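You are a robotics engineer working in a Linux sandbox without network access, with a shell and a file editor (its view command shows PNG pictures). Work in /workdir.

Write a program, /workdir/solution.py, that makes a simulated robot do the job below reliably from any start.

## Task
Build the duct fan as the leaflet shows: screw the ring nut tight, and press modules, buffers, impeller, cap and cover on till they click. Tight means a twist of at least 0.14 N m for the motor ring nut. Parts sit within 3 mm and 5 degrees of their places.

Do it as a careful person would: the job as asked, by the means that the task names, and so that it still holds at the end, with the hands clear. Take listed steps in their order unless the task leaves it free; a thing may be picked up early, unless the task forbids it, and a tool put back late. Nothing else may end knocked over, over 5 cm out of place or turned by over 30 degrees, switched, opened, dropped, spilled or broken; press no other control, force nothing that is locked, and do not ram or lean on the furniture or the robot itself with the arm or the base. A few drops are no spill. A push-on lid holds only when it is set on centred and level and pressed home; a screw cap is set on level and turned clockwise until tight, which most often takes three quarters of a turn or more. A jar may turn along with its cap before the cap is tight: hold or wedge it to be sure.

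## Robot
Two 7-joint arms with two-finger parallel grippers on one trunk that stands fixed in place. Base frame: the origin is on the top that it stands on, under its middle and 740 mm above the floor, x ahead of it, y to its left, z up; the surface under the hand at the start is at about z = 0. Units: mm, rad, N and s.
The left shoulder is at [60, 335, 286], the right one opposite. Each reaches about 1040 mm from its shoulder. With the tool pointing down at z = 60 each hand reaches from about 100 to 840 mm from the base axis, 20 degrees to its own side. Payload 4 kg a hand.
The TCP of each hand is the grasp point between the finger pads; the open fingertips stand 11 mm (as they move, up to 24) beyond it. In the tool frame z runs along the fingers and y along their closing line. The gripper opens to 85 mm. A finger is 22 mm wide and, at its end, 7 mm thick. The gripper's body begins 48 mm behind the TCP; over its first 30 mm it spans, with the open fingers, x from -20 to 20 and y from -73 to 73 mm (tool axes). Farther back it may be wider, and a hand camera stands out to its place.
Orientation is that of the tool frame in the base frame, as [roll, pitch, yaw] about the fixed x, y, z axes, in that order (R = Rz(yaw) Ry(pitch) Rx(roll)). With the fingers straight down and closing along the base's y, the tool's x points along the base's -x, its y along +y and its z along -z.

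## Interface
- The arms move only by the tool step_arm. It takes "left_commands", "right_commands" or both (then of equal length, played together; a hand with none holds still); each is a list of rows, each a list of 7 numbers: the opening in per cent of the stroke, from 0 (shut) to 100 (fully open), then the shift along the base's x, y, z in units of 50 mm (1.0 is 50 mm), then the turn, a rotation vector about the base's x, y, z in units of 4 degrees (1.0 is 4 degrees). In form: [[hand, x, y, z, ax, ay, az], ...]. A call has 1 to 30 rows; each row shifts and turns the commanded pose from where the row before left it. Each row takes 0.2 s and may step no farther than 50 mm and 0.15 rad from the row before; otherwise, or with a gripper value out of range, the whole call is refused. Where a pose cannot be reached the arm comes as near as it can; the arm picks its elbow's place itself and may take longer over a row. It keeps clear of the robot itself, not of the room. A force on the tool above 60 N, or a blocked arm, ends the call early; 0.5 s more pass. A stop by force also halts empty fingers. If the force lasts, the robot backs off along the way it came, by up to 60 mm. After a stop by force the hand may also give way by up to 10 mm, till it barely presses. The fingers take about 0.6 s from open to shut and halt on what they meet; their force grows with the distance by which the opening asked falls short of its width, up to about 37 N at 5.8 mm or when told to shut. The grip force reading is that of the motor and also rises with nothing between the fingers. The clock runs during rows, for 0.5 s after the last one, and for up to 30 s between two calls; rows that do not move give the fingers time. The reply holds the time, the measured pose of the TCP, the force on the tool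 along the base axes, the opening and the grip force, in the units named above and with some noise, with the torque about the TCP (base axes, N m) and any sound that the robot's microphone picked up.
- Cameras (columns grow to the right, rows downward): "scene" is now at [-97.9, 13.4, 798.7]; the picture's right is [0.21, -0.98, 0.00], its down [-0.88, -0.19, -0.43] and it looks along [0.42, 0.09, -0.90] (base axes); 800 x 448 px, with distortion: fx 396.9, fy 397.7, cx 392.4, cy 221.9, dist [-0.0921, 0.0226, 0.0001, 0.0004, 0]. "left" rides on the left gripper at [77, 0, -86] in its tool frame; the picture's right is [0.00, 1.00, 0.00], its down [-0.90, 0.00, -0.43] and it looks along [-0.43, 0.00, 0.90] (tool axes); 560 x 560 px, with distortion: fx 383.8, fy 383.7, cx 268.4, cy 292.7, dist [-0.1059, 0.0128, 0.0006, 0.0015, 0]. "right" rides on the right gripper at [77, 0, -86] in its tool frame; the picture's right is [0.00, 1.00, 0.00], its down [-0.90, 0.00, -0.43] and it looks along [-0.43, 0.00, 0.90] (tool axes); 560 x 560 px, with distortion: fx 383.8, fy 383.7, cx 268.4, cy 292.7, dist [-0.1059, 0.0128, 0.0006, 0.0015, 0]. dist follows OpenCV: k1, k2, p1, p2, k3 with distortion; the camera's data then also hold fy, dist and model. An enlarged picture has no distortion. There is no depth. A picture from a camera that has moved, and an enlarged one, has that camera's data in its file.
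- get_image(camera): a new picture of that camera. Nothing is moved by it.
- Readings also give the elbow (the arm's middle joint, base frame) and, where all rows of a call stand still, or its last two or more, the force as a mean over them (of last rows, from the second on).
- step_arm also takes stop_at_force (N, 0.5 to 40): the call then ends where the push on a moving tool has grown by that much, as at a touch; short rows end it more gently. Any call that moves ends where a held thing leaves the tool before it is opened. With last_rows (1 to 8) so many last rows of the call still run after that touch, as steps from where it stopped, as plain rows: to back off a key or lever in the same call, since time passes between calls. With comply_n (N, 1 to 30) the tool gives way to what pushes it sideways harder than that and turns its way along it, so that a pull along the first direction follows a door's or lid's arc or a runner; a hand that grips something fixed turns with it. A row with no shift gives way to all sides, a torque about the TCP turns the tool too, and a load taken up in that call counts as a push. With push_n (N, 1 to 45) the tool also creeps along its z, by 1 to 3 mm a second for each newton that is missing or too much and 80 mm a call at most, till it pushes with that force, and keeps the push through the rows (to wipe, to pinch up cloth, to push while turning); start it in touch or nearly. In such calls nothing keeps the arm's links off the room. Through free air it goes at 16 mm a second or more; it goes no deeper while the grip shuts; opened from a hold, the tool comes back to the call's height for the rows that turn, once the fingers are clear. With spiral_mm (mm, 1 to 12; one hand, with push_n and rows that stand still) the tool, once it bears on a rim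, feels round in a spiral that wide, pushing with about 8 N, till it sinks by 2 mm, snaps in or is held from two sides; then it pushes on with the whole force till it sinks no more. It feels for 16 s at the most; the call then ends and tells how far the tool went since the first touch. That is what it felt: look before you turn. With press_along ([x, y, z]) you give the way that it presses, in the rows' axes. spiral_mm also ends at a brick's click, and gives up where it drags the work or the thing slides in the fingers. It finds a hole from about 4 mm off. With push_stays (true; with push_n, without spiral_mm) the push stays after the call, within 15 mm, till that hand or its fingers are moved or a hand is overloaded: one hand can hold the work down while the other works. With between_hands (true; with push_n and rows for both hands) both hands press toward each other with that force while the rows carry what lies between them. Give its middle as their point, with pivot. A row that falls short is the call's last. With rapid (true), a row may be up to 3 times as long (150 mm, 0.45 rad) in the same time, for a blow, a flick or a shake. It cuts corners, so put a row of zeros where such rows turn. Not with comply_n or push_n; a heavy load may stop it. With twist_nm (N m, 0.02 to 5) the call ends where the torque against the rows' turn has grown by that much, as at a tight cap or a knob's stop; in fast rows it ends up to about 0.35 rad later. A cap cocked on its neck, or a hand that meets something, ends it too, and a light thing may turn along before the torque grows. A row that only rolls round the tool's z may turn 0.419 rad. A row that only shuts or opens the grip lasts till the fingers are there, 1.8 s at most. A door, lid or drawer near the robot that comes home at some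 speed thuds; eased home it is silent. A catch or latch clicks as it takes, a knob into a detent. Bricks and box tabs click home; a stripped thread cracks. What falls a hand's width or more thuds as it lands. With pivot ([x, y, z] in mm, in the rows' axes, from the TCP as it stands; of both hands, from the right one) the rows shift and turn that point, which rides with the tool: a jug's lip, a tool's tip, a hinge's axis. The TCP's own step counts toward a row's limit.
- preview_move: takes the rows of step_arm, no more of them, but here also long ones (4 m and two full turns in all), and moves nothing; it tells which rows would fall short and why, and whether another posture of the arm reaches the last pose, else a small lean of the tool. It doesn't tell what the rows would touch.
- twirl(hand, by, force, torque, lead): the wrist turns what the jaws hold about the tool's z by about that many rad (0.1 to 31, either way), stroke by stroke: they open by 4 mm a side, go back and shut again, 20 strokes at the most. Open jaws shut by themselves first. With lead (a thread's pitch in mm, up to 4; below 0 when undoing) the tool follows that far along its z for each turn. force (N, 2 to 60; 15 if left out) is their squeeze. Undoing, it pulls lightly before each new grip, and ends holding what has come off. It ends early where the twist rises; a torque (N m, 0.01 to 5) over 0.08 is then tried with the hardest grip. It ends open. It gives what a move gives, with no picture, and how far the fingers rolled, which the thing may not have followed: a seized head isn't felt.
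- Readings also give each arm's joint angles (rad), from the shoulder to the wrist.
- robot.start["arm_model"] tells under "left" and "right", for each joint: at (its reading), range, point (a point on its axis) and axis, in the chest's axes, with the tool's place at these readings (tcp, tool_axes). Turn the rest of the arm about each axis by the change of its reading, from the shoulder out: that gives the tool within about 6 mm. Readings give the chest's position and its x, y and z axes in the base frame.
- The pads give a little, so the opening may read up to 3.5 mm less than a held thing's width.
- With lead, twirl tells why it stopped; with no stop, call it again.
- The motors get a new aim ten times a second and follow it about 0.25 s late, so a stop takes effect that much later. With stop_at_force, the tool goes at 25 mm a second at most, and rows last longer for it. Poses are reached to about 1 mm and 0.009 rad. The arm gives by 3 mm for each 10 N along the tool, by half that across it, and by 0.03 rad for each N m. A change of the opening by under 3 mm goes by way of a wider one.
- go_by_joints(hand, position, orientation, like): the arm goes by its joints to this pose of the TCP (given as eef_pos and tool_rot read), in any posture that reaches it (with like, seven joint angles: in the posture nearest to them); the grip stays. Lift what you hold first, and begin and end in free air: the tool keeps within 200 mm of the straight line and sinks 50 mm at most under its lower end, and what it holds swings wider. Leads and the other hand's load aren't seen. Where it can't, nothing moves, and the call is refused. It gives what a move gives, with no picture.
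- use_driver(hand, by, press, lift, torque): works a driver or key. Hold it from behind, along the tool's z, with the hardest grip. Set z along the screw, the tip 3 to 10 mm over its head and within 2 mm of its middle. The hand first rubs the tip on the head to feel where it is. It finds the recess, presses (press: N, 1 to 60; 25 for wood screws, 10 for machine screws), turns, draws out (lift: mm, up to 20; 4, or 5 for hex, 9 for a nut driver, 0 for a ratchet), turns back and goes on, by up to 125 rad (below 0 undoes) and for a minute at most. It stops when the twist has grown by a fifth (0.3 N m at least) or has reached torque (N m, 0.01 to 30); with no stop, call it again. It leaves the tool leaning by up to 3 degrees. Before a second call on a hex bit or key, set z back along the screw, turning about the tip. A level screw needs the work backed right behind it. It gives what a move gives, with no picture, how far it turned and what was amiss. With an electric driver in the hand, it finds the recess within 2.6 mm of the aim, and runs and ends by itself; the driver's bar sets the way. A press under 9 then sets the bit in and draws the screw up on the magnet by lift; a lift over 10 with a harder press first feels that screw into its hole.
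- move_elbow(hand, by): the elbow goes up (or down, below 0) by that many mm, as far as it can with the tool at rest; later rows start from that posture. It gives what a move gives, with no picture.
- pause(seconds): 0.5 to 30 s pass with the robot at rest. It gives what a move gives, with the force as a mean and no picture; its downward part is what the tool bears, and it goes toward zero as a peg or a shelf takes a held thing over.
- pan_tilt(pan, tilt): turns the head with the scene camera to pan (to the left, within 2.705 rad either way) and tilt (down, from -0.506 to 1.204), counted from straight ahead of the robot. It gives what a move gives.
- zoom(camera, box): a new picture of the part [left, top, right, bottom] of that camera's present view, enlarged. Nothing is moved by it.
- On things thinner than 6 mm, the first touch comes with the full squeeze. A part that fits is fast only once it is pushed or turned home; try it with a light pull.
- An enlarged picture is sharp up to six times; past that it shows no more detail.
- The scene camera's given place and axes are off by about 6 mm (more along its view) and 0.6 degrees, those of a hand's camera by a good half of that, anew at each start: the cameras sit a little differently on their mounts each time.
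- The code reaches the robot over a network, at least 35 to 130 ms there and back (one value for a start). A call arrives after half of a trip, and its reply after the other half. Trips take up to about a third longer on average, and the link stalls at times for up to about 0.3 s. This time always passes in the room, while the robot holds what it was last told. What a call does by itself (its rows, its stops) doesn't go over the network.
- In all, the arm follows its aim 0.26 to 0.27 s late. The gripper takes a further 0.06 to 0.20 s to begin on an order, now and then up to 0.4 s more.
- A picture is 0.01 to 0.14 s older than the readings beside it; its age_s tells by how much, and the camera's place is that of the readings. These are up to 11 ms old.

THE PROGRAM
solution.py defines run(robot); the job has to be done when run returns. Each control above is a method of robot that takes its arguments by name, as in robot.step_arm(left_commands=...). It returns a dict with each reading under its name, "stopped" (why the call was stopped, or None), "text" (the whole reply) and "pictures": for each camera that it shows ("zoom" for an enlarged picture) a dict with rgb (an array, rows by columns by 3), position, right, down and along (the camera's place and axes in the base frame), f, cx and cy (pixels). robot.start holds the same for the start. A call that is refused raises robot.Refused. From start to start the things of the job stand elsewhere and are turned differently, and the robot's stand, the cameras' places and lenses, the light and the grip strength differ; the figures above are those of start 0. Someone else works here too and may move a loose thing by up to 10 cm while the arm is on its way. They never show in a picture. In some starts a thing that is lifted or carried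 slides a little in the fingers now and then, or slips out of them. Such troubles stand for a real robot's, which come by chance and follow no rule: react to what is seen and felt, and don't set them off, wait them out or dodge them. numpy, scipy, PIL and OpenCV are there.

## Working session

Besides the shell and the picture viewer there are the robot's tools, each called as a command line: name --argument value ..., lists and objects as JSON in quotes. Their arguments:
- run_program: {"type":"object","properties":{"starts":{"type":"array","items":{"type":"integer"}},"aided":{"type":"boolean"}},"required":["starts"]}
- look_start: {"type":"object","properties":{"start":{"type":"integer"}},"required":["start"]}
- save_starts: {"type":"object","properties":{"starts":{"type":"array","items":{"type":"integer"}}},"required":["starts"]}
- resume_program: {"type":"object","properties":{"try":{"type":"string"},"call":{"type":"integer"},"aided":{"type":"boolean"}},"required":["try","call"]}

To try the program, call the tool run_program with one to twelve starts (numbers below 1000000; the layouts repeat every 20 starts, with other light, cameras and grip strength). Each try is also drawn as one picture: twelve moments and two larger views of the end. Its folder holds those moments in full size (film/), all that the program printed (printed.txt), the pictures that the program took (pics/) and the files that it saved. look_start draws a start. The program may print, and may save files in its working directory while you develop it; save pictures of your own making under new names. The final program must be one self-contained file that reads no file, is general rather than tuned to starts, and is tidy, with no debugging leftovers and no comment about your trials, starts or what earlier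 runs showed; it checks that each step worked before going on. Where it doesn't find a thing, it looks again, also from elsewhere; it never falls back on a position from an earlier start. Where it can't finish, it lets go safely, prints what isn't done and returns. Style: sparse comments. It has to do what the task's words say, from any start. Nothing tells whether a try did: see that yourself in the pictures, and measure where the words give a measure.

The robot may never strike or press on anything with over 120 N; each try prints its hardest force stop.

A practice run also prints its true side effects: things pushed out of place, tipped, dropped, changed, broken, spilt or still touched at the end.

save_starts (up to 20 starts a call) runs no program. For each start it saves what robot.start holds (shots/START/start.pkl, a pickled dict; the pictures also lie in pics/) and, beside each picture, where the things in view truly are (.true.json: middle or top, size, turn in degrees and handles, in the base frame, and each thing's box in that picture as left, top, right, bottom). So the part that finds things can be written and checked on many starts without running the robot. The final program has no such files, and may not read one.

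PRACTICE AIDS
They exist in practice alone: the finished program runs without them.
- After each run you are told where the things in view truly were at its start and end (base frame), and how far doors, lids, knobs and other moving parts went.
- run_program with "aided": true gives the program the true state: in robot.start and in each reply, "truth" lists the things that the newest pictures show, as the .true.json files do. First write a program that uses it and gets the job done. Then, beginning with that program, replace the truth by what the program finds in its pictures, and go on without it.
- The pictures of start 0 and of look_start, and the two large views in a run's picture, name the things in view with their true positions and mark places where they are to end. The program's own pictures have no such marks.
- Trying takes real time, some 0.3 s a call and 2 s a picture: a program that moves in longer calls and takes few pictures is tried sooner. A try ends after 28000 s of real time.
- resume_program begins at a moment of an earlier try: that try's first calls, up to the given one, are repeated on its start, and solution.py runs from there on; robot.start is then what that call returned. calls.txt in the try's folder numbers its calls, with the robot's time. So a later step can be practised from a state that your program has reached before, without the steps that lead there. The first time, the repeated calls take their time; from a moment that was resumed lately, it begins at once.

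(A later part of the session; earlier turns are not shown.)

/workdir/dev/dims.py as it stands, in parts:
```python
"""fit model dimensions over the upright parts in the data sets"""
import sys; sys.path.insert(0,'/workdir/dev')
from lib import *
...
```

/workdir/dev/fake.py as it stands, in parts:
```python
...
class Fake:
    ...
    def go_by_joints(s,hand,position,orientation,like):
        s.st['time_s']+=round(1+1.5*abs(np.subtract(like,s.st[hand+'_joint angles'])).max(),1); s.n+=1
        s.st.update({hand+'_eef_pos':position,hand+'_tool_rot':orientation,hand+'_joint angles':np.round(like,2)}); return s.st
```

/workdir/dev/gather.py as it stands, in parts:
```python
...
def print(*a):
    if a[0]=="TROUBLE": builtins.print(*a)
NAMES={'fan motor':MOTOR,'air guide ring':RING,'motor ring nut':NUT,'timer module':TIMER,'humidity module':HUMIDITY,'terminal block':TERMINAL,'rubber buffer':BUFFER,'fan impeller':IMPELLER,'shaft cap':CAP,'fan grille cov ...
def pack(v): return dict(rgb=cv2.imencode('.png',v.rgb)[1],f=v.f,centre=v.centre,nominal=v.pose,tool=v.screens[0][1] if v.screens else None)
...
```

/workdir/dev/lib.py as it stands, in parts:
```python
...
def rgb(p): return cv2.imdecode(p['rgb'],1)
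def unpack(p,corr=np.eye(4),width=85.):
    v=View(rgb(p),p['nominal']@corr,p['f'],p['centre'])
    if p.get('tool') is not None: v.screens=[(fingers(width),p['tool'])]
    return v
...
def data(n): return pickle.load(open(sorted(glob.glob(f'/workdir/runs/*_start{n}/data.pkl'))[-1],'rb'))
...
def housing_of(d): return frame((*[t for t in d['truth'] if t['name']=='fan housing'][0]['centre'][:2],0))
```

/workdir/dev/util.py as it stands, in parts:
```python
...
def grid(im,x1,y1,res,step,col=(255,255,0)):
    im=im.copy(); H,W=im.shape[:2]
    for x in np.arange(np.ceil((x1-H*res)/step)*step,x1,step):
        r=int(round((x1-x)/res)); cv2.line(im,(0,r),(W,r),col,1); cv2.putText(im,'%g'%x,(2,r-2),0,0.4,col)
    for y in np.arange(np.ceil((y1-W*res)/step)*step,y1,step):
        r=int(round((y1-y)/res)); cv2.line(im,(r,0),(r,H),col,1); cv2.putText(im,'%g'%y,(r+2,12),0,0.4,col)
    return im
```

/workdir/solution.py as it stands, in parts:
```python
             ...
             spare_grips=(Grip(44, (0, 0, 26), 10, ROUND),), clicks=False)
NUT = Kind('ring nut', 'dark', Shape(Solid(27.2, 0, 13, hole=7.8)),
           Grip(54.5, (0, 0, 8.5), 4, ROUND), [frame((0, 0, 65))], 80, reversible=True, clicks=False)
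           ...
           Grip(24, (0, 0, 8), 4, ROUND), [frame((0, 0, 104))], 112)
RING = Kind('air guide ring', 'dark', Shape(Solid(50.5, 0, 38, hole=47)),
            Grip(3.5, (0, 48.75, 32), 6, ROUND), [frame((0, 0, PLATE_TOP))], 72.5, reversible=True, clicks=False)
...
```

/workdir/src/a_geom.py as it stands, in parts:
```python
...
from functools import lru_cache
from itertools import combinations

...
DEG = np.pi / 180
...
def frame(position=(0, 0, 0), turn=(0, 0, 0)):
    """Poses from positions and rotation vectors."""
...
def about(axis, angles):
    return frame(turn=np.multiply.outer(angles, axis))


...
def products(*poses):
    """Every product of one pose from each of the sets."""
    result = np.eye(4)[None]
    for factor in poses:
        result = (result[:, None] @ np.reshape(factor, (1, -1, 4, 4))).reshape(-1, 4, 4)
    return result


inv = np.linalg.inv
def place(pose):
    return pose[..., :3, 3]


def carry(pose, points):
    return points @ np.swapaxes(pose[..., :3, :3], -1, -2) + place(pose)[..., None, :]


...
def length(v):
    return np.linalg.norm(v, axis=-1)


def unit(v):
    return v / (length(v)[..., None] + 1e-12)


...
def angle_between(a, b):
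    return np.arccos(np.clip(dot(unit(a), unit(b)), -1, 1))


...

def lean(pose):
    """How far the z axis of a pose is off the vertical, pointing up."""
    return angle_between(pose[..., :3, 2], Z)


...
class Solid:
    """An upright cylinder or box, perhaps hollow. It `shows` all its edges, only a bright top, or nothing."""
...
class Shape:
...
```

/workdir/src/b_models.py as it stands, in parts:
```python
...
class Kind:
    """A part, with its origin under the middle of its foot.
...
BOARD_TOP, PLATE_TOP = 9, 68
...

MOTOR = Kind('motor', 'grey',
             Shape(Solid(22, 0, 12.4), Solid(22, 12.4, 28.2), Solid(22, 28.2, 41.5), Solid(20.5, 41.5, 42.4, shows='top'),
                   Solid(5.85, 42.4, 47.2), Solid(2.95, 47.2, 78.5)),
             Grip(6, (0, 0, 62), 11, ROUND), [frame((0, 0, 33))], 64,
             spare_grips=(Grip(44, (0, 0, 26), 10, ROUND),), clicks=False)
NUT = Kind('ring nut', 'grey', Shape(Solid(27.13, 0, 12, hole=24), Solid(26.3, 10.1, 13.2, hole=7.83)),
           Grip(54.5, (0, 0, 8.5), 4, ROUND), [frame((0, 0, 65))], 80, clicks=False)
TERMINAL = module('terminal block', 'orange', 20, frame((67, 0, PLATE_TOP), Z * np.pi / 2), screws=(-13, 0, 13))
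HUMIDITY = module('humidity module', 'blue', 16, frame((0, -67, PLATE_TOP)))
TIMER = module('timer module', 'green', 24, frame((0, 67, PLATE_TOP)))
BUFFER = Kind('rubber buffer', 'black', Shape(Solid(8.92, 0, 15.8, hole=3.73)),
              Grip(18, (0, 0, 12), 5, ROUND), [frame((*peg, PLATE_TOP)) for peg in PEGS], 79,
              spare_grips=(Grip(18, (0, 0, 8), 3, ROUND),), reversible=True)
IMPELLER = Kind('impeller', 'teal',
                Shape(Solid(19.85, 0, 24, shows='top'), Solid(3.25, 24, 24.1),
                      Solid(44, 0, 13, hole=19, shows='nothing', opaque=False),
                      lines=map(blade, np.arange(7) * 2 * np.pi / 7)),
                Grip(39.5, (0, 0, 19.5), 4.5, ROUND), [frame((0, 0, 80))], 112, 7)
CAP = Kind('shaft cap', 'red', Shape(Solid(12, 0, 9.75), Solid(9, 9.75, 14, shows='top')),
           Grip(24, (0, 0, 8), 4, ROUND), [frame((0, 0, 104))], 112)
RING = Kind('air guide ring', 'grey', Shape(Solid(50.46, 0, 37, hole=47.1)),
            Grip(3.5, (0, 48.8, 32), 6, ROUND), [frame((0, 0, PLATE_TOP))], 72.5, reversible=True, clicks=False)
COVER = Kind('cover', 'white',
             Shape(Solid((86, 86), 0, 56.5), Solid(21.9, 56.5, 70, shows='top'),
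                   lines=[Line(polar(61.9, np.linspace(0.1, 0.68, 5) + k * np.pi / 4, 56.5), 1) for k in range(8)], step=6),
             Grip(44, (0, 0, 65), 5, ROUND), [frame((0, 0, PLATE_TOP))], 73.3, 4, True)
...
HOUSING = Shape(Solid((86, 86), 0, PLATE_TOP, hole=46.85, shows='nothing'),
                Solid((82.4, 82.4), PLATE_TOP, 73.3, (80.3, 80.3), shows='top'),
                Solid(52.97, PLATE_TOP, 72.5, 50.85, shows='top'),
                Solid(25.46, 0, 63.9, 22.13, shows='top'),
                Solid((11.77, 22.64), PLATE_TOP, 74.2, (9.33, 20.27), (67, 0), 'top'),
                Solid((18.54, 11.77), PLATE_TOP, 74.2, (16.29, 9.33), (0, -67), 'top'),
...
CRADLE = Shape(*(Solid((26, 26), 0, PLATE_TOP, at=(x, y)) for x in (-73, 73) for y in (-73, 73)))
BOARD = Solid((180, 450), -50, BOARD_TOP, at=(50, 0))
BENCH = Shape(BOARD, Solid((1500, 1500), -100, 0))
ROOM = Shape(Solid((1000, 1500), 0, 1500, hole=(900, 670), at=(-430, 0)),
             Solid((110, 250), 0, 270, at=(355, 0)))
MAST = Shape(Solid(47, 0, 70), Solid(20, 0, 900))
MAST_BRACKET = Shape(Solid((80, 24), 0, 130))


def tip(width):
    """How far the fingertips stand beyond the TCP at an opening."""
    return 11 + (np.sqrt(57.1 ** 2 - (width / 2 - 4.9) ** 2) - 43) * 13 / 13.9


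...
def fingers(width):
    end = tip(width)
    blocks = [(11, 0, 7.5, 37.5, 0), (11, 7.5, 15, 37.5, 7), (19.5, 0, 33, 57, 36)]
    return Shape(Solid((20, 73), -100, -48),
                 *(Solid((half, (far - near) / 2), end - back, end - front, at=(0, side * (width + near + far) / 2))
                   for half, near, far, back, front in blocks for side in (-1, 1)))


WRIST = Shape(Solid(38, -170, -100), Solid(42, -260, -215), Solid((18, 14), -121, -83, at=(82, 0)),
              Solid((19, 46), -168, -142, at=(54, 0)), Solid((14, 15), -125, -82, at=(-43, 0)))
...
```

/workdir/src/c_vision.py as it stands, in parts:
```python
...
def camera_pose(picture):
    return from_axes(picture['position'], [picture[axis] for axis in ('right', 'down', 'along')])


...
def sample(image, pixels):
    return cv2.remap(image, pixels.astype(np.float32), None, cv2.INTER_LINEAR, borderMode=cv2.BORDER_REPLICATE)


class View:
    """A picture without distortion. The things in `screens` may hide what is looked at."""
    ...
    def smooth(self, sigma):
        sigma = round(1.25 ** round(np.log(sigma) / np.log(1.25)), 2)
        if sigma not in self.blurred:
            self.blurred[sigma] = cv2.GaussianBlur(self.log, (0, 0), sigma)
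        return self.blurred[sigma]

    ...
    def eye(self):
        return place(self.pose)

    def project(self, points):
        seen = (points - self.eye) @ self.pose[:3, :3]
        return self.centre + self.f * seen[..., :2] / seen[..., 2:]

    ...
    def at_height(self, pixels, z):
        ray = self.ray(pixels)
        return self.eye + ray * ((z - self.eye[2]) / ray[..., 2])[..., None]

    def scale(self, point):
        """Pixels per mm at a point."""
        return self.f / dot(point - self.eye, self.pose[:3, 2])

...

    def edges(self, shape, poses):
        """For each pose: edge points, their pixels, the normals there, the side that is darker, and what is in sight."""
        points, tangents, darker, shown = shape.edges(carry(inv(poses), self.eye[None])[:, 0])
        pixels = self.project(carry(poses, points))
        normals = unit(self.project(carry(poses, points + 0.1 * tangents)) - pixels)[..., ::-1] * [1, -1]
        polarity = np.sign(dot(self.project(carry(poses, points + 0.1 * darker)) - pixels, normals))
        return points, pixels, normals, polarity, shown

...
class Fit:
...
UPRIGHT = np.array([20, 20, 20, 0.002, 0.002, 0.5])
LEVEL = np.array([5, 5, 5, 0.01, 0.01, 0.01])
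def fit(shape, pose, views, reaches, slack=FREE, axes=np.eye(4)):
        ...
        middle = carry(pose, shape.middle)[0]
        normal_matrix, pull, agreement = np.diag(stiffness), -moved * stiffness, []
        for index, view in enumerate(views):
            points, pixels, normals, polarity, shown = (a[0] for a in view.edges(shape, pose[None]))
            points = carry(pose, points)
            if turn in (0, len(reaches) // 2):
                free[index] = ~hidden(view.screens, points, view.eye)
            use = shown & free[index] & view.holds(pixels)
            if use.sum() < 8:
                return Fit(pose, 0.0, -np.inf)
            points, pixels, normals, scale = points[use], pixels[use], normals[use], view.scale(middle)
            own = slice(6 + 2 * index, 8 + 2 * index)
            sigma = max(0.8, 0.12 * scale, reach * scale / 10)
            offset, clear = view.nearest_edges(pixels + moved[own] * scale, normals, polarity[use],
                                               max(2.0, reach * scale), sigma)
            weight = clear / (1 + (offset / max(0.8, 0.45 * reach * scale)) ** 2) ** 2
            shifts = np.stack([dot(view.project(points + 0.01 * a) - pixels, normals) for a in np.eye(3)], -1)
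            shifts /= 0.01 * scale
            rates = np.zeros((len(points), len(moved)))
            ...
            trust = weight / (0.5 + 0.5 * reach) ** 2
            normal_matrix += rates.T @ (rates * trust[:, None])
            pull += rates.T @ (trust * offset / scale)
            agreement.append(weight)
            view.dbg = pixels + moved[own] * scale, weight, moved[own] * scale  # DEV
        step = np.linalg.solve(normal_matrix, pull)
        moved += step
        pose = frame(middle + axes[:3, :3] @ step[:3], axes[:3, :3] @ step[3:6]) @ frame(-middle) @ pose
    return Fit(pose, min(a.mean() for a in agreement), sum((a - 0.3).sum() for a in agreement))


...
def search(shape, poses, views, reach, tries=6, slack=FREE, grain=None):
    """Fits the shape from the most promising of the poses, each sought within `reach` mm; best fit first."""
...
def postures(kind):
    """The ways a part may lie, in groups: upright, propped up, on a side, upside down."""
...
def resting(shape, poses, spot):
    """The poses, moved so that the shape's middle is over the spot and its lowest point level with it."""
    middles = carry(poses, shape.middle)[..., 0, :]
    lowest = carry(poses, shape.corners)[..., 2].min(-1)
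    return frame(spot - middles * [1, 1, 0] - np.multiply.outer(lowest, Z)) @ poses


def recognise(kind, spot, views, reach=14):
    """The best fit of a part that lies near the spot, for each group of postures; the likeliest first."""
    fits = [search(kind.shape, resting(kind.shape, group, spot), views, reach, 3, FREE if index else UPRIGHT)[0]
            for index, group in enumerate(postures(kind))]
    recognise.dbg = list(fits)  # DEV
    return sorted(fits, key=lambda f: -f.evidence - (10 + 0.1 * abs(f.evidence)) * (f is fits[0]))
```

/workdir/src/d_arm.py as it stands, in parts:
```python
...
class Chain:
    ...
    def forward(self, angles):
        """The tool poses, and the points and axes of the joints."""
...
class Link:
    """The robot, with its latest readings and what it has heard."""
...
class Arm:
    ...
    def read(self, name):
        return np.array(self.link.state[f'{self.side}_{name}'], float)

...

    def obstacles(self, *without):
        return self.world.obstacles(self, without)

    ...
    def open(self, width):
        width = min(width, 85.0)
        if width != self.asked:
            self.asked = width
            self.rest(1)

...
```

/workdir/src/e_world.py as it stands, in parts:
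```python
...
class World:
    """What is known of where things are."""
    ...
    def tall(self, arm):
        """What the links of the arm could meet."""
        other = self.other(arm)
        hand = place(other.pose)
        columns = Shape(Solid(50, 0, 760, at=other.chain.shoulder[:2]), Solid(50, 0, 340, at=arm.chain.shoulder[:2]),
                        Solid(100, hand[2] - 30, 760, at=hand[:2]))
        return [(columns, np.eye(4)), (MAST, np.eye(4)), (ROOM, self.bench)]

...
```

```bash
cd /workdir && export OMP_NUM_THREADS=1; ulimit -v 2500000; python3 - <<'E'
s=open('src/b_models.py').read()
s=s.replace("MOTOR = Kind('motor', 'grey',","MOTOR = Kind('motor', 'steel',").replace("Kind('ring nut', 'grey',","Kind('ring nut', 'dark',").replace("Kind('air guide ring', 'grey',","Kind('air guide ring', 'dark',")
a=s.index("ROOM = Shape"); b=s.index("def tip(")
s=s[:a]+'''WALLS = Shape(Solid((1000, 1500), 0, 1500, hole=(900, 670), at=(-430, 0)))
LEAFLET = Shape(Solid((110, 250), 0, 270, at=(355, 0)))
POLE = Shape(Solid(20, 0, 900))
POLE_FOOT = Shape(Solid(47, 0, 70), Solid((80, 24), 75, 130))

# Logarithmic red and blue against green, and the range of brightness against that of the board.
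COLOURS = {'board': (-0.115, 0.15, -3, 3), 'wood': (0.175, -0.28, -3, 3), 'steel': (0, 0, -0.7, 3),
           'dark': (0, 0, -3, 0.2), 'black': (0, 0, -3, -0.6), 'white': (0, 0, 0.35, 3),
           'blue': (-0.36, 0.43, -3, 3), 'green': (-0.46, -0.36, -3, 3), 'red': (1.08, 0.06, -3, 3),
           'teal': (-0.62, 0.05, -3, 3), 'orange': (0.6, -0.65, -3, 3)}


'''+s[b:]
open('src/b_models.py','w').write(s)

s=open('src/c_vision.py').read()
s=s.replace('''    def edges(self, shape, poses):
        """For each pose: edge''','''    def behind(self, things, points):
        """Which of the points are seen within the outline of one of the things."""
        mask = np.zeros(self.rgb.shape[:2], np.uint8)
        for shape, pose in things:
            for solid in shape.solids:
                corners = carry(pose, solid.corners())
                if self.scale(corners).min() > 0:
                    cv2.fillConvexPoly(mask, cv2.convexHull(self.project(corners).clip(-9999, 9999).astype(np.int32)), 1)
        return sample(mask, self.project(points)) > 0

    def edges(self, shape, poses):
        """For each pose: edge''')
a=s.index('def recognise')
s=s[:a]+'''def recognise(kind, spot, views, reach=14, convincing=0.62):
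    """The best fit of a part that lies near the spot, for each group of postures; the likeliest first."""
    upright, *others = (resting(kind.shape, group, spot) for group in postures(kind))
    fits = search(kind.shape, upright, views, reach, 3, UPRIGHT)[:1]
    if fits[0].support < convincing:
        fits += [search(kind.shape, group, views, reach, 3)[0] for group in others]
    recognise.dbg = list(fits)  # DEV
    return sorted(fits, key=lambda f: -f.evidence - (10 + 0.1 * abs(f.evidence)) * (f is fits[0]))


def floor_at(bench, points):
    """The height of the board or the table under the points."""
    return BOARD_TOP * (BOARD.distance(carry(inv(bench), points) * [1, 1, 0]) < 0)


def find_housing(view):
    """Looks for the housing all over a picture of the table."""
    fits = [search(HOUSING, products(frame((x, y, 0)), about(Z, np.array([-3, 0, 3]) * DEG)), [view], 60, 1, LEVEL, 2)[0]
            for x in (220, 320, 420) for y in range(-300, 301, 100)]
    best = max(fits, key=lambda f: f.evidence)
    centre = view.at_height(view.project(carry(best.pose, Z * PLATE_TOP)[0]), PLATE_TOP)
    return Fit(frame(centre * [1, 1, 0]), best.support, best.evidence)


class Survey:
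    """The table from above, pieced together from views in which the `screens` are left out."""
    PITCH = 2.0

    def __init__(self, views, bench):
        self.views, self.bench = views, bench
        x, y = np.arange(-60, place(bench)[0] + 330, self.PITCH), place(bench)[1] + np.arange(-650, 650, self.PITCH)
        self.grid = np.stack(np.meshgrid(x, y, [12.0]), -1)[:, :, 0]
        on_board = floor_at(bench, self.grid)[..., None] > 0
        plain = np.where(on_board, [*COLOURS['board'][:2], 0], [*COLOURS['wood'][:2], 0.16])
        self.colour, self.source = plain.copy(), np.full(plain.shape[:2], -1)
        margin = np.zeros(plain.shape[:2])
        for index, view in enumerate(views):
            pixels = view.project(self.grid)
            inside = np.minimum(pixels, view.rgb.shape[1::-1] - pixels).min(-1) - 3
            inside *= (view.scale(self.grid) > 0) & ~view.behind(view.screens, self.grid)
            if (inside > 0).any():
                colour = sample(view.smooth(1.0), pixels) @ np.array([(1, -1, 0), (0, -1, 1), (1 / 3,) * 3]).T
                colour -= np.median((colour - plain)[inside > 0], axis=0)
                better = inside > margin
                self.colour[better], self.source[better], margin[better] = colour[better], index, inside[better]
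        self.nearest = np.min([length(self.colour[..., :2] - tint[:2]) for tint in COLOURS.values()], axis=0)

    def strike_out(self, shape, pose):
        for index, view in enumerate(self.views):
            covered = cv2.dilate(view.behind([(shape, pose)], self.grid).astype(np.uint8), np.ones((7, 7)))
            self.source[(covered > 0) & (self.source == index)] = -1

    def patches(self, kind):
        """Yields where the part's colour is densest: the density, the spot on the floor, and the view."""
        *tint, darkest, brightest = COLOURS[kind.colour]
        shade = self.colour[..., 2]
        mask = (length(self.colour[..., :2] - tint) <= self.nearest) & (darkest < shade) & (shade < brightest)
        mask = cv2.morphologyEx((mask & (self.source >= 0)).astype(np.float32), cv2.MORPH_OPEN, np.ones((2, 2)))
        size = kind.shape.radius / self.PITCH
        disc = cv2.getStructuringElement(cv2.MORPH_ELLIPSE, (2 * round(0.9 * size) + 1,) * 2)
        density = cv2.GaussianBlur(cv2.filter2D(mask, -1, disc / disc.sum()), (0, 0), size / 4)
        while density.max() > 0.09:
            cell = np.unravel_index(density.argmax(), density.shape)
            distance = length(self.grid - self.grid[cell])
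            view = self.views[self.source.flat[np.argmin(np.where(self.source >= 0, distance, np.inf))]]
            spot = view.at_height(view.project(self.grid[cell]), 5 + kind.shape.middle[2])
            yield density[cell], np.r_[spot[:2], floor_at(self.bench, spot[None])], view
            density[distance < 1.3 * kind.shape.radius] = 0

    def find(self, kind, unless=()):
        """The pose of the likeliest part of this kind, if any, leaving out the spots given."""
        best, best_score = None, 0.42
        patches = (patch for patch in self.patches(kind) if all(length(patch[1] - spot) > 25 for spot in unless))
        for density, spot, view in islice(patches, 6):
            found = recognise(kind, spot, [view], 4 + 0.45 * kind.shape.radius, 0.45)[0]
            score = found.support + 0.4 * min(density, 0.5)
            if score > best_score:
                middle = carry(found.pose, kind.shape.middle)[0]
                height = middle[2] - carry(found.pose, kind.shape.corners)[:, 2].min()
                under = view.at_height(view.project(middle), spot[2] + height) - height * Z
                best, best_score = resting(kind.shape, found.pose, under), score
            if score > 0.68:
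                break
        self.dbg = best_score  # DEV
        return best
'''
open('src/c_vision.py','w').write(s)
s=open('src/a_geom.py').read()
s=s.replace("from itertools import combinations","from itertools import combinations, islice")
s=s.replace('''def carry(pose, points):
    return points @''','''def carry(pose, points):
    return points @''')
open('src/a_geom.py','w').write(s)
s=open('src/d_arm.py').read()
s=s.replace('''    def obstacles(self, *without):''','''    def body(self):
        """The arm as it stands now, as things."""
        joints = self.chain.forward(self.read('joint angles')[None])[1][0]
        ends = [joints[1] * [1, 1, 0], *joints[1::2], place(self.pose) - 190 * self.pose[:3, 2]]
        links = [(Shape(Solid(52, -35, length(end - start) + 35)), pointing(start, end - start))
                 for start, end in zip(ends, ends[1:])]
        return links + [(fingers(self.opening), self.pose), (WRIST, self.pose)]

    def obstacles(self, *without):''')
open('src/d_arm.py','w').write(s)
s=open('src/a_geom.py').read()
s=s.replace('''def lean(pose):''','''def pointing(position, way):
    """The pose at a position whose z axis is turned the shortest way to point along `way`."""
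    return frame(position, unit(np.cross(Z, way) + 1e-9 * X) * angle_between(Z, way))


def lean(pose):''')
open('src/a_geom.py','w').write(s)
s=open('src/e_world.py').read()
s=s.replace("(MAST, np.eye(4)), (ROOM, self.bench)]","(POLE, np.eye(4)), (WALLS, self.bench), (LEAFLET, self.bench)]").replace("MAST_BRACKET","POLE_FOOT")
open('src/e_world.py','w').write(s)
E
cat > dev/tsurvey.py <<'E'
import sys; sys.path.insert(0,'/workdir/dev')
from lib import *
NAMES={'fan motor':MOTOR,'air guide ring':RING,'motor ring nut':NUT,'timer module':TIMER,'humidity module':HUMIDITY,'terminal block':TERMINAL,'rubber buffer':BUFFER,'fan impeller':IMPELLER,'shaft cap':CAP,'fan grille cover':COVER}
class R: pass
for n in map(int,sys.argv[1:]):
    d=data(n); H=housing_of(d); vs=[unpack(p) for p in d['survey']]; t=time.time()
    r=R(); r.start=d['start']; link=Link(r); w=World(link)
    for a,q in zip(w.arms,d['joints']):
        link.state[a.side+'_joint angles']=q; P=a.chain.forward(np.array([q]))[0][0]; link.state[a.side+'_eef_pos']=place(P); link.state[a.side+'_tool_rot']=Rotation.from_matrix(P[:3,:3]).as_euler('xyz')
    p=d['scene']; K=np.array([[p['f'],0,p['cx']],[0,p['f'],p['cy']],[0,0,1]])
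    full=View(cv2.undistort(p['rgb'],K,np.array(p['dist'])),camera_pose(p),p['f'],(p['cx'],p['cy']))
    f=find_housing(full); off=place(H)-place(f.pose); th=time.time()-t
    for v in vs: v.pose=frame(off)@v.pose; v.screens=[(CRADLE,H),(HOUSING,H),(LEAFLET,H),(POLE_FOOT,np.eye(4))]+w.arms[0].body()+w.arms[1].body()
    S=Survey(vs,H); out=[]
    for k in (IMPELLER,TERMINAL,HUMIDITY,TIMER,CAP,COVER,RING,NUT,MOTOR):
      pass
    for k in (IMPELLER,TERMINAL,HUMIDITY,TIMER,CAP,COVER,RING,NUT,MOTOR,BUFFER,BUFFER,BUFFER,BUFFER,BUFFER):
        P=S.find(k)
        if P is None: out.append(k.name[:3]+':none'); continue
        S.strike_out(k.shape,P); m=carry(P,k.shape.middle)[0]
        e=min(length(m[:2]-t['centre'][:2]) for t in d['truth'] if NAMES.get(t['name']) is k)
        out.append('%s:%d/%.2f%s'%(k.name[:3],e,S.dbg,'!!' if e>12 else ''))
    print(n,off[:2].round(0),'%.2f'%f.support,' '.join(out),'%.0f+%.0fs'%(th,time.time()-t-th))
E
python3 -c "import sys; sys.path.insert(0,'dev'); import lib"
(timeout 500 python3 -u dev/tsurvey.py 20 21 22 23 24 25 26 27 > /tmp/o1 2>&1 & timeout 500 python3 -u dev/tsurvey.py 28 29 31 34 35 36 38 39 > /tmp/o2 2>&1; wait); cat /tmp/o1 /tmp/o2
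```

```text
20 [-4.  8.] 0.29 imp:4/0.93 ter:5/0.87 hum:none tim:3/0.72 sha:2/0.86 cov:4/0.92 air:2/0.85 rin:4/0.77 mot:3/0.65 rub:5/0.94 rub:2/0.99 rub:2/0.89 rub:2/0.92 rub:447/0.46!! 2+4s
21 [10. -8.] 0.30 imp:0/0.93 ter:1/0.93 hum:0/0.98 tim:3/0.81 sha:1/0.90 cov:5/0.95 air:1/0.81 rin:2/0.82 mot:3/0.72 rub:0/0.94 rub:2/0.73 rub:2/1.02 rub:none rub:none 2+4s
22 [2. 5.] 0.28 imp:1/0.90 ter:2/0.88 hum:2/0.85 tim:4/0.67 sha:none cov:6/0.86 air:4/0.82 rin:2/0.84 mot:2/0.52 rub:2/1.02 rub:2/0.99 rub:2/0.98 rub:3/0.90 rub:none 3+9s
23 [-1.  3.] 0.27 imp:4/0.89 ter:6/0.91 hum:none tim:4/0.84 sha:3/0.83 cov:0/0.91 air:1/0.81 rin:2/0.82 mot:6/0.71 rub:5/0.97 rub:6/0.99 rub:4/0.94 rub:5/0.87 rub:none 2+4s
24 [-9. -2.] 0.29 imp:4/0.93 ter:1/0.97 hum:none tim:4/0.84 sha:3/0.81 cov:2/1.01 air:none rin:5/0.78 mot:6/0.68 rub:6/1.03 rub:6/1.03 rub:5/1.03 rub:5/1.01 rub:none 2+4s
25 [-6.  6.] 0.31 imp:1/0.96 ter:1/0.95 hum:3/0.61 tim:1/1.00 sha:2/0.86 cov:3/0.95 air:1/0.91 rin:1/0.82 mot:1/0.75 rub:2/1.00 rub:1/1.00 rub:1/1.01 rub:1/0.98 rub:none 2+6s
26 [-5. -3.] 0.29 imp:0/0.94 ter:2/0.94 hum:0/0.98 tim:2/0.90 sha:5/0.86 cov:6/0.81 air:4/0.87 rin:2/0.83 mot:2/0.74 rub:1/0.69 rub:0/1.03 rub:1/1.01 rub:2/0.97 rub:none 2+3s
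27 [-11. -12.] 0.25 imp:10/0.99 ter:13/0.98!! hum:5/0.86 tim:11/0.98 sha:3/0.83 cov:5/0.86 air:5/0.76 rin:5/0.73 mot:13/0.75!! rub:12/0.97!! rub:13/0.93!! rub:7/0.97 rub:8/0.98 rub:none 2+7s
28 [-9.  6.] 0.31 imp:2/0.91 ter:3/0.94 hum:2/1.00 tim:2/0.59 sha:1/1.02 cov:2/0.83 air:1/0.88 rin:1/0.83 mot:2/0.73 rub:2/1.02 rub:2/0.94 rub:1/1.05 rub:1/0.96 rub:none 2+3s
29 [-0.  2.] 0.22 imp:4/0.91 ter:3/0.88 hum:5/0.81 tim:3/0.92 sha:4/0.82 cov:1/1.01 air:2/0.86 rin:6/0.73 mot:6/0.68 rub:5/0.96 rub:4/0.90 rub:4/0.81 rub:none rub:none 2+6s
31 [-9.  1.] 0.31 imp:4/0.97 ter:6/0.91 hum:3/0.97 tim:4/0.96 sha:0/0.90 cov:1/0.99 air:0/0.82 rin:2/0.85 mot:1/0.72 rub:10/1.05 rub:6/0.99 rub:3/1.04 rub:3/1.01 rub:none 3+3s
34 [-7. -3.] 0.22 imp:1/0.88 ter:1/0.91 hum:1/0.94 tim:1/0.89 sha:5/0.88 cov:7/0.98 air:4/0.83 rin:3/0.83 mot:3/0.74 rub:2/0.97 rub:2/1.01 rub:0/0.98 rub:4/0.88 rub:none 2+3s
35 [-7. -3.] 0.27 imp:1/0.84 ter:2/0.94 hum:1/0.97 tim:1/0.97 sha:0/0.76 cov:3/0.87 air:none rin:1/0.84 mot:3/0.65 rub:1/1.00 rub:1/1.00 rub:1/0.99 rub:none rub:none 2+5s
36 [-3.  8.] 0.27 imp:6/0.93 ter:8/0.95 hum:18/0.93!! tim:4/1.03 sha:1/0.89 cov:4/1.00 air:3/0.92 rin:7/0.83 mot:4/0.74 rub:8/1.04 rub:7/1.03 rub:7/1.04 rub:4/1.02 rub:none 2+4s
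38 [-4.  4.] 0.30 imp:3/0.90 ter:3/0.89 hum:2/0.99 tim:2/1.00 sha:1/0.92 cov:3/0.93 air:2/0.93 rin:3/0.76 mot:3/0.66 rub:4/0.98 rub:3/0.99 rub:3/0.89 rub:1/0.98 rub:none 2+5s
39 [-3. -0.] 0.20 imp:0/0.86 ter:1/0.83 hum:3/0.99 tim:3/0.93 sha:4/0.97 cov:7/0.97 air:5/0.90 rin:3/0.76 mot:4/0.68 rub:2/0.94 rub:2/0.97 rub:3/0.94 rub:4/0.95 rub:none 2+6s
```

```bash
cd /workdir && export OMP_NUM_THREADS=1; ulimit -v 2500000; sed -e 's/^    S=Survey(vs,H); out=\[\]/    S=Survey(vs,H); out=[]; show(S)/' -e 's/^class R: pass/class R: pass\nims=[]\ndef show(S):\n    T=np.array([c[:2] for c in COLOURS.values()]); pal=np.array([(70,80,110),(170,140,90),(200,200,200),(0,0,0),(0,0,0),(0,0,0),(0,0,255),(0,255,0),(255,0,0),(0,255,255),(255,128,0)],np.uint8)\n    im=pal[length(S.colour[...,None,:2]-T).argmin(-1)]; im[(im==200).all(-1)\&(S.colour[...,2]<-.6)]=0; im[S.source<0]=(90,0,90); ims.append(np.ascontiguousarray(im.transpose(1,0,2)[::-1,::-1])[-350:])/' dev/tsurvey.py > /tmp/t.py; echo 'sheet(ims,2,850)' >> /tmp/t.py; timeout 300 python3 /tmp/t.py 20 22 23 24 29 35 >/dev/null
```

```text
(no output)
```

View /workdir/pics/m1.png

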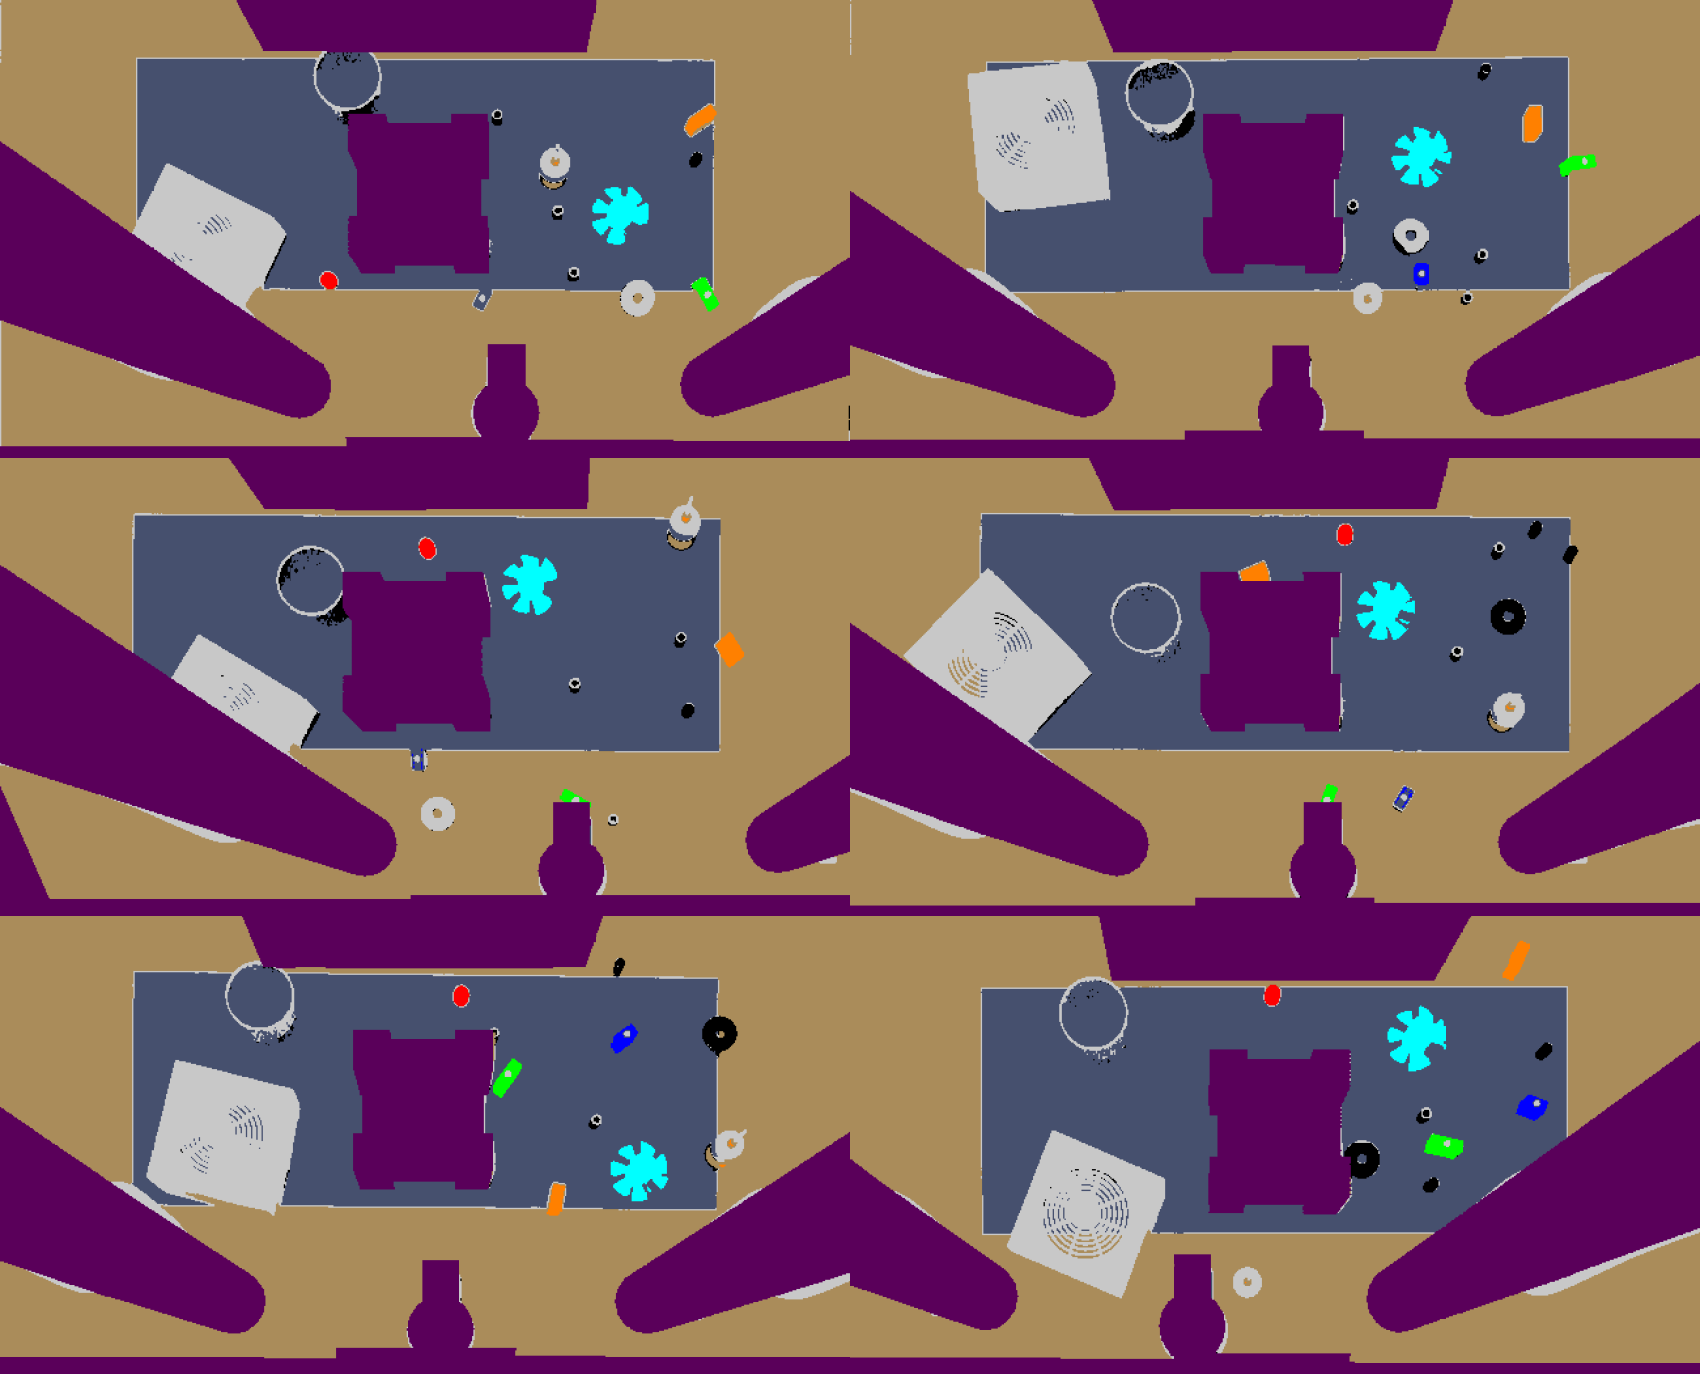

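```bash
cd /workdir && export OMP_NUM_THREADS=1; ulimit -v 2500000; python3 - <<'E'
s=open('src/c_vision.py').read()
a=s.index("        self.nearest = np.min("); b=s.index("    def strike_out")
s=s[:a]+'''        shaded = self.colour[..., 2] < -0.3
        off_board = BOARD.distance(carry(inv(bench), self.grid)) > 12
        misfits = {name: length(self.colour[..., :2] - tint[:2]) for name, tint in COLOURS.items()}
        misfits['board'] += 0.2 * shaded + off_board
        self.nearest = np.min(list(misfits.values()), axis=0)

'''+s[b:]
s=s.replace('''            if use.sum() < 8:
                return Fit(pose, 0.0, -np.inf)
''','''            if use.sum() < 8:
                continue
''')
s=s.replace('''    return Fit(pose, min(a.mean() for a in agreement), sum((a - 0.3).sum() for a in agreement))''','''    agreement = np.concatenate([np.zeros(4), *agreement])
    return Fit(pose, agreement.mean(), (agreement - 0.3).sum())''')
open('src/c_vision.py','w').write(s)
s=open('src/b_models.py').read()
s=s.replace("'blue': (-0.36, 0.43, -3, 3)","'blue': (-0.3, 0.38, -3, 3)")
open('src/b_models.py','w').write(s)
E
python3 -c "import sys; sys.path.insert(0,'dev'); import lib"
(timeout 500 python3 -u dev/tsurvey.py 20 21 22 23 24 25 26 27 > /tmp/o1 2>&1 & timeout 500 python3 -u dev/tsurvey.py 28 29 31 34 35 36 38 39 > /tmp/o2 2>&1; wait); cat /tmp/o1 /tmp/o2 | cut -d' ' -f1,4- | sed 's/rub:none \([0-9]\)/\1/'
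```

```text
20 8.] 0.29 imp:4/0.92 ter:5/0.86 hum:none tim:3/0.71 sha:2/0.84 cov:4/0.89 air:2/0.96 rin:4/0.76 mot:3/0.69 rub:5/0.92 rub:2/0.96 rub:2/0.90 rub:2/0.91 rub:447/0.45!! 2+4s
21 0.30 imp:0/0.91 ter:1/0.92 hum:0/0.96 tim:3/0.79 sha:1/0.89 cov:5/0.94 air:1/0.92 rin:2/0.81 mot:3/0.78 rub:0/0.92 rub:2/1.01 rub:2/0.71 rub:none 2+5s
22 0.28 imp:1/0.89 ter:2/0.87 hum:2/0.86 tim:4/0.66 sha:none cov:6/0.85 air:4/0.92 rin:2/0.83 mot:2/0.56 rub:2/0.99 rub:2/0.97 rub:2/0.98 rub:3/0.88 3+10s
23 3.] 0.27 imp:4/0.88 ter:6/0.90 hum:4/0.61 tim:4/0.81 sha:3/0.82 cov:0/0.87 air:1/0.93 rin:2/0.81 mot:6/0.76 rub:5/0.94 rub:6/0.97 rub:4/0.95 rub:5/0.84 3+6s
24 0.29 imp:4/0.91 ter:1/0.95 hum:5/0.91 tim:4/0.80 sha:3/0.79 cov:2/0.99 air:0/0.93 rin:5/0.77 mot:6/0.71 rub:6/1.01 rub:6/1.01 rub:5/1.01 rub:5/0.99 2+4s
25 6.] 0.31 imp:1/0.95 ter:1/0.94 hum:3/0.62 tim:1/0.98 sha:2/0.84 cov:3/0.93 air:2/0.90 rin:1/0.81 mot:1/0.79 rub:2/0.98 rub:1/0.97 rub:1/0.97 rub:1/0.99 2+8s
26 0.29 imp:0/0.92 ter:2/0.93 hum:0/0.97 tim:2/0.89 sha:5/0.84 cov:6/0.80 air:4/0.97 rin:2/0.81 mot:2/0.77 rub:0/1.00 rub:1/0.99 rub:2/0.95 rub:2/0.78 2+4s
27 0.25 imp:10/0.98 ter:13/0.94!! hum:5/0.84 tim:11/0.96 sha:3/0.82 cov:5/0.84 air:4/0.77 rin:5/0.72 mot:12/0.74!! rub:12/0.95!! rub:13/0.91!! rub:7/0.95 rub:8/0.96 rub:138/0.68!! 2+7s
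28 6.] 0.31 imp:2/0.90 ter:3/0.93 hum:2/0.98 tim:2/0.58 sha:1/1.00 cov:2/0.81 air:1/1.00 rin:1/0.81 mot:2/0.74 rub:2/1.00 rub:2/0.92 rub:1/1.03 rub:1/0.94 3+3s
29 2.] 0.22 imp:4/0.90 ter:3/0.87 hum:5/0.80 tim:3/0.90 sha:4/0.81 cov:1/0.99 air:2/0.98 rin:6/0.72 mot:6/0.69 rub:5/0.94 rub:4/0.90 rub:4/0.80 rub:none 2+3s
31 1.] 0.31 imp:4/0.95 ter:6/0.90 hum:3/0.95 tim:4/0.94 sha:0/0.88 cov:1/0.96 air:0/0.96 rin:2/0.84 mot:1/0.76 rub:10/1.02 rub:6/0.97 rub:3/1.02 rub:3/1.00 2+3s
34 0.22 imp:1/0.86 ter:1/0.90 hum:1/0.92 tim:1/0.87 sha:5/0.87 cov:7/0.96 air:4/0.94 rin:3/0.81 mot:3/0.78 rub:2/0.95 rub:0/0.97 rub:2/0.98 rub:4/0.85 2+3s
35 0.26 imp:1/0.82 ter:2/0.92 hum:1/0.96 tim:1/0.95 sha:0/0.75 cov:3/0.86 air:0/0.98 rin:1/0.83 mot:3/0.64 rub:1/0.98 rub:1/0.98 rub:1/0.96 rub:none 2+7s
36 8.] 0.27 imp:6/0.92 ter:8/0.93 hum:18/0.93!! tim:4/1.01 sha:1/0.88 cov:4/0.99 air:3/1.03 rin:7/0.82 mot:4/0.78 rub:8/1.01 rub:7/1.02 rub:7/1.01 rub:4/1.00 2+4s
38 4.] 0.30 imp:3/0.89 ter:3/0.88 hum:2/0.97 tim:2/0.98 sha:1/0.91 cov:3/0.92 air:2/0.90 rin:3/0.75 mot:3/0.71 rub:3/0.96 rub:4/0.95 rub:3/0.86 rub:1/0.95 3+4s
39 0.20 imp:0/0.85 ter:1/0.82 hum:3/0.95 tim:3/0.92 sha:4/0.95 cov:7/0.95 air:5/0.98 rin:3/0.75 mot:4/0.71 rub:2/0.95 rub:2/0.92 rub:3/0.92 rub:4/0.93 2+4s
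```

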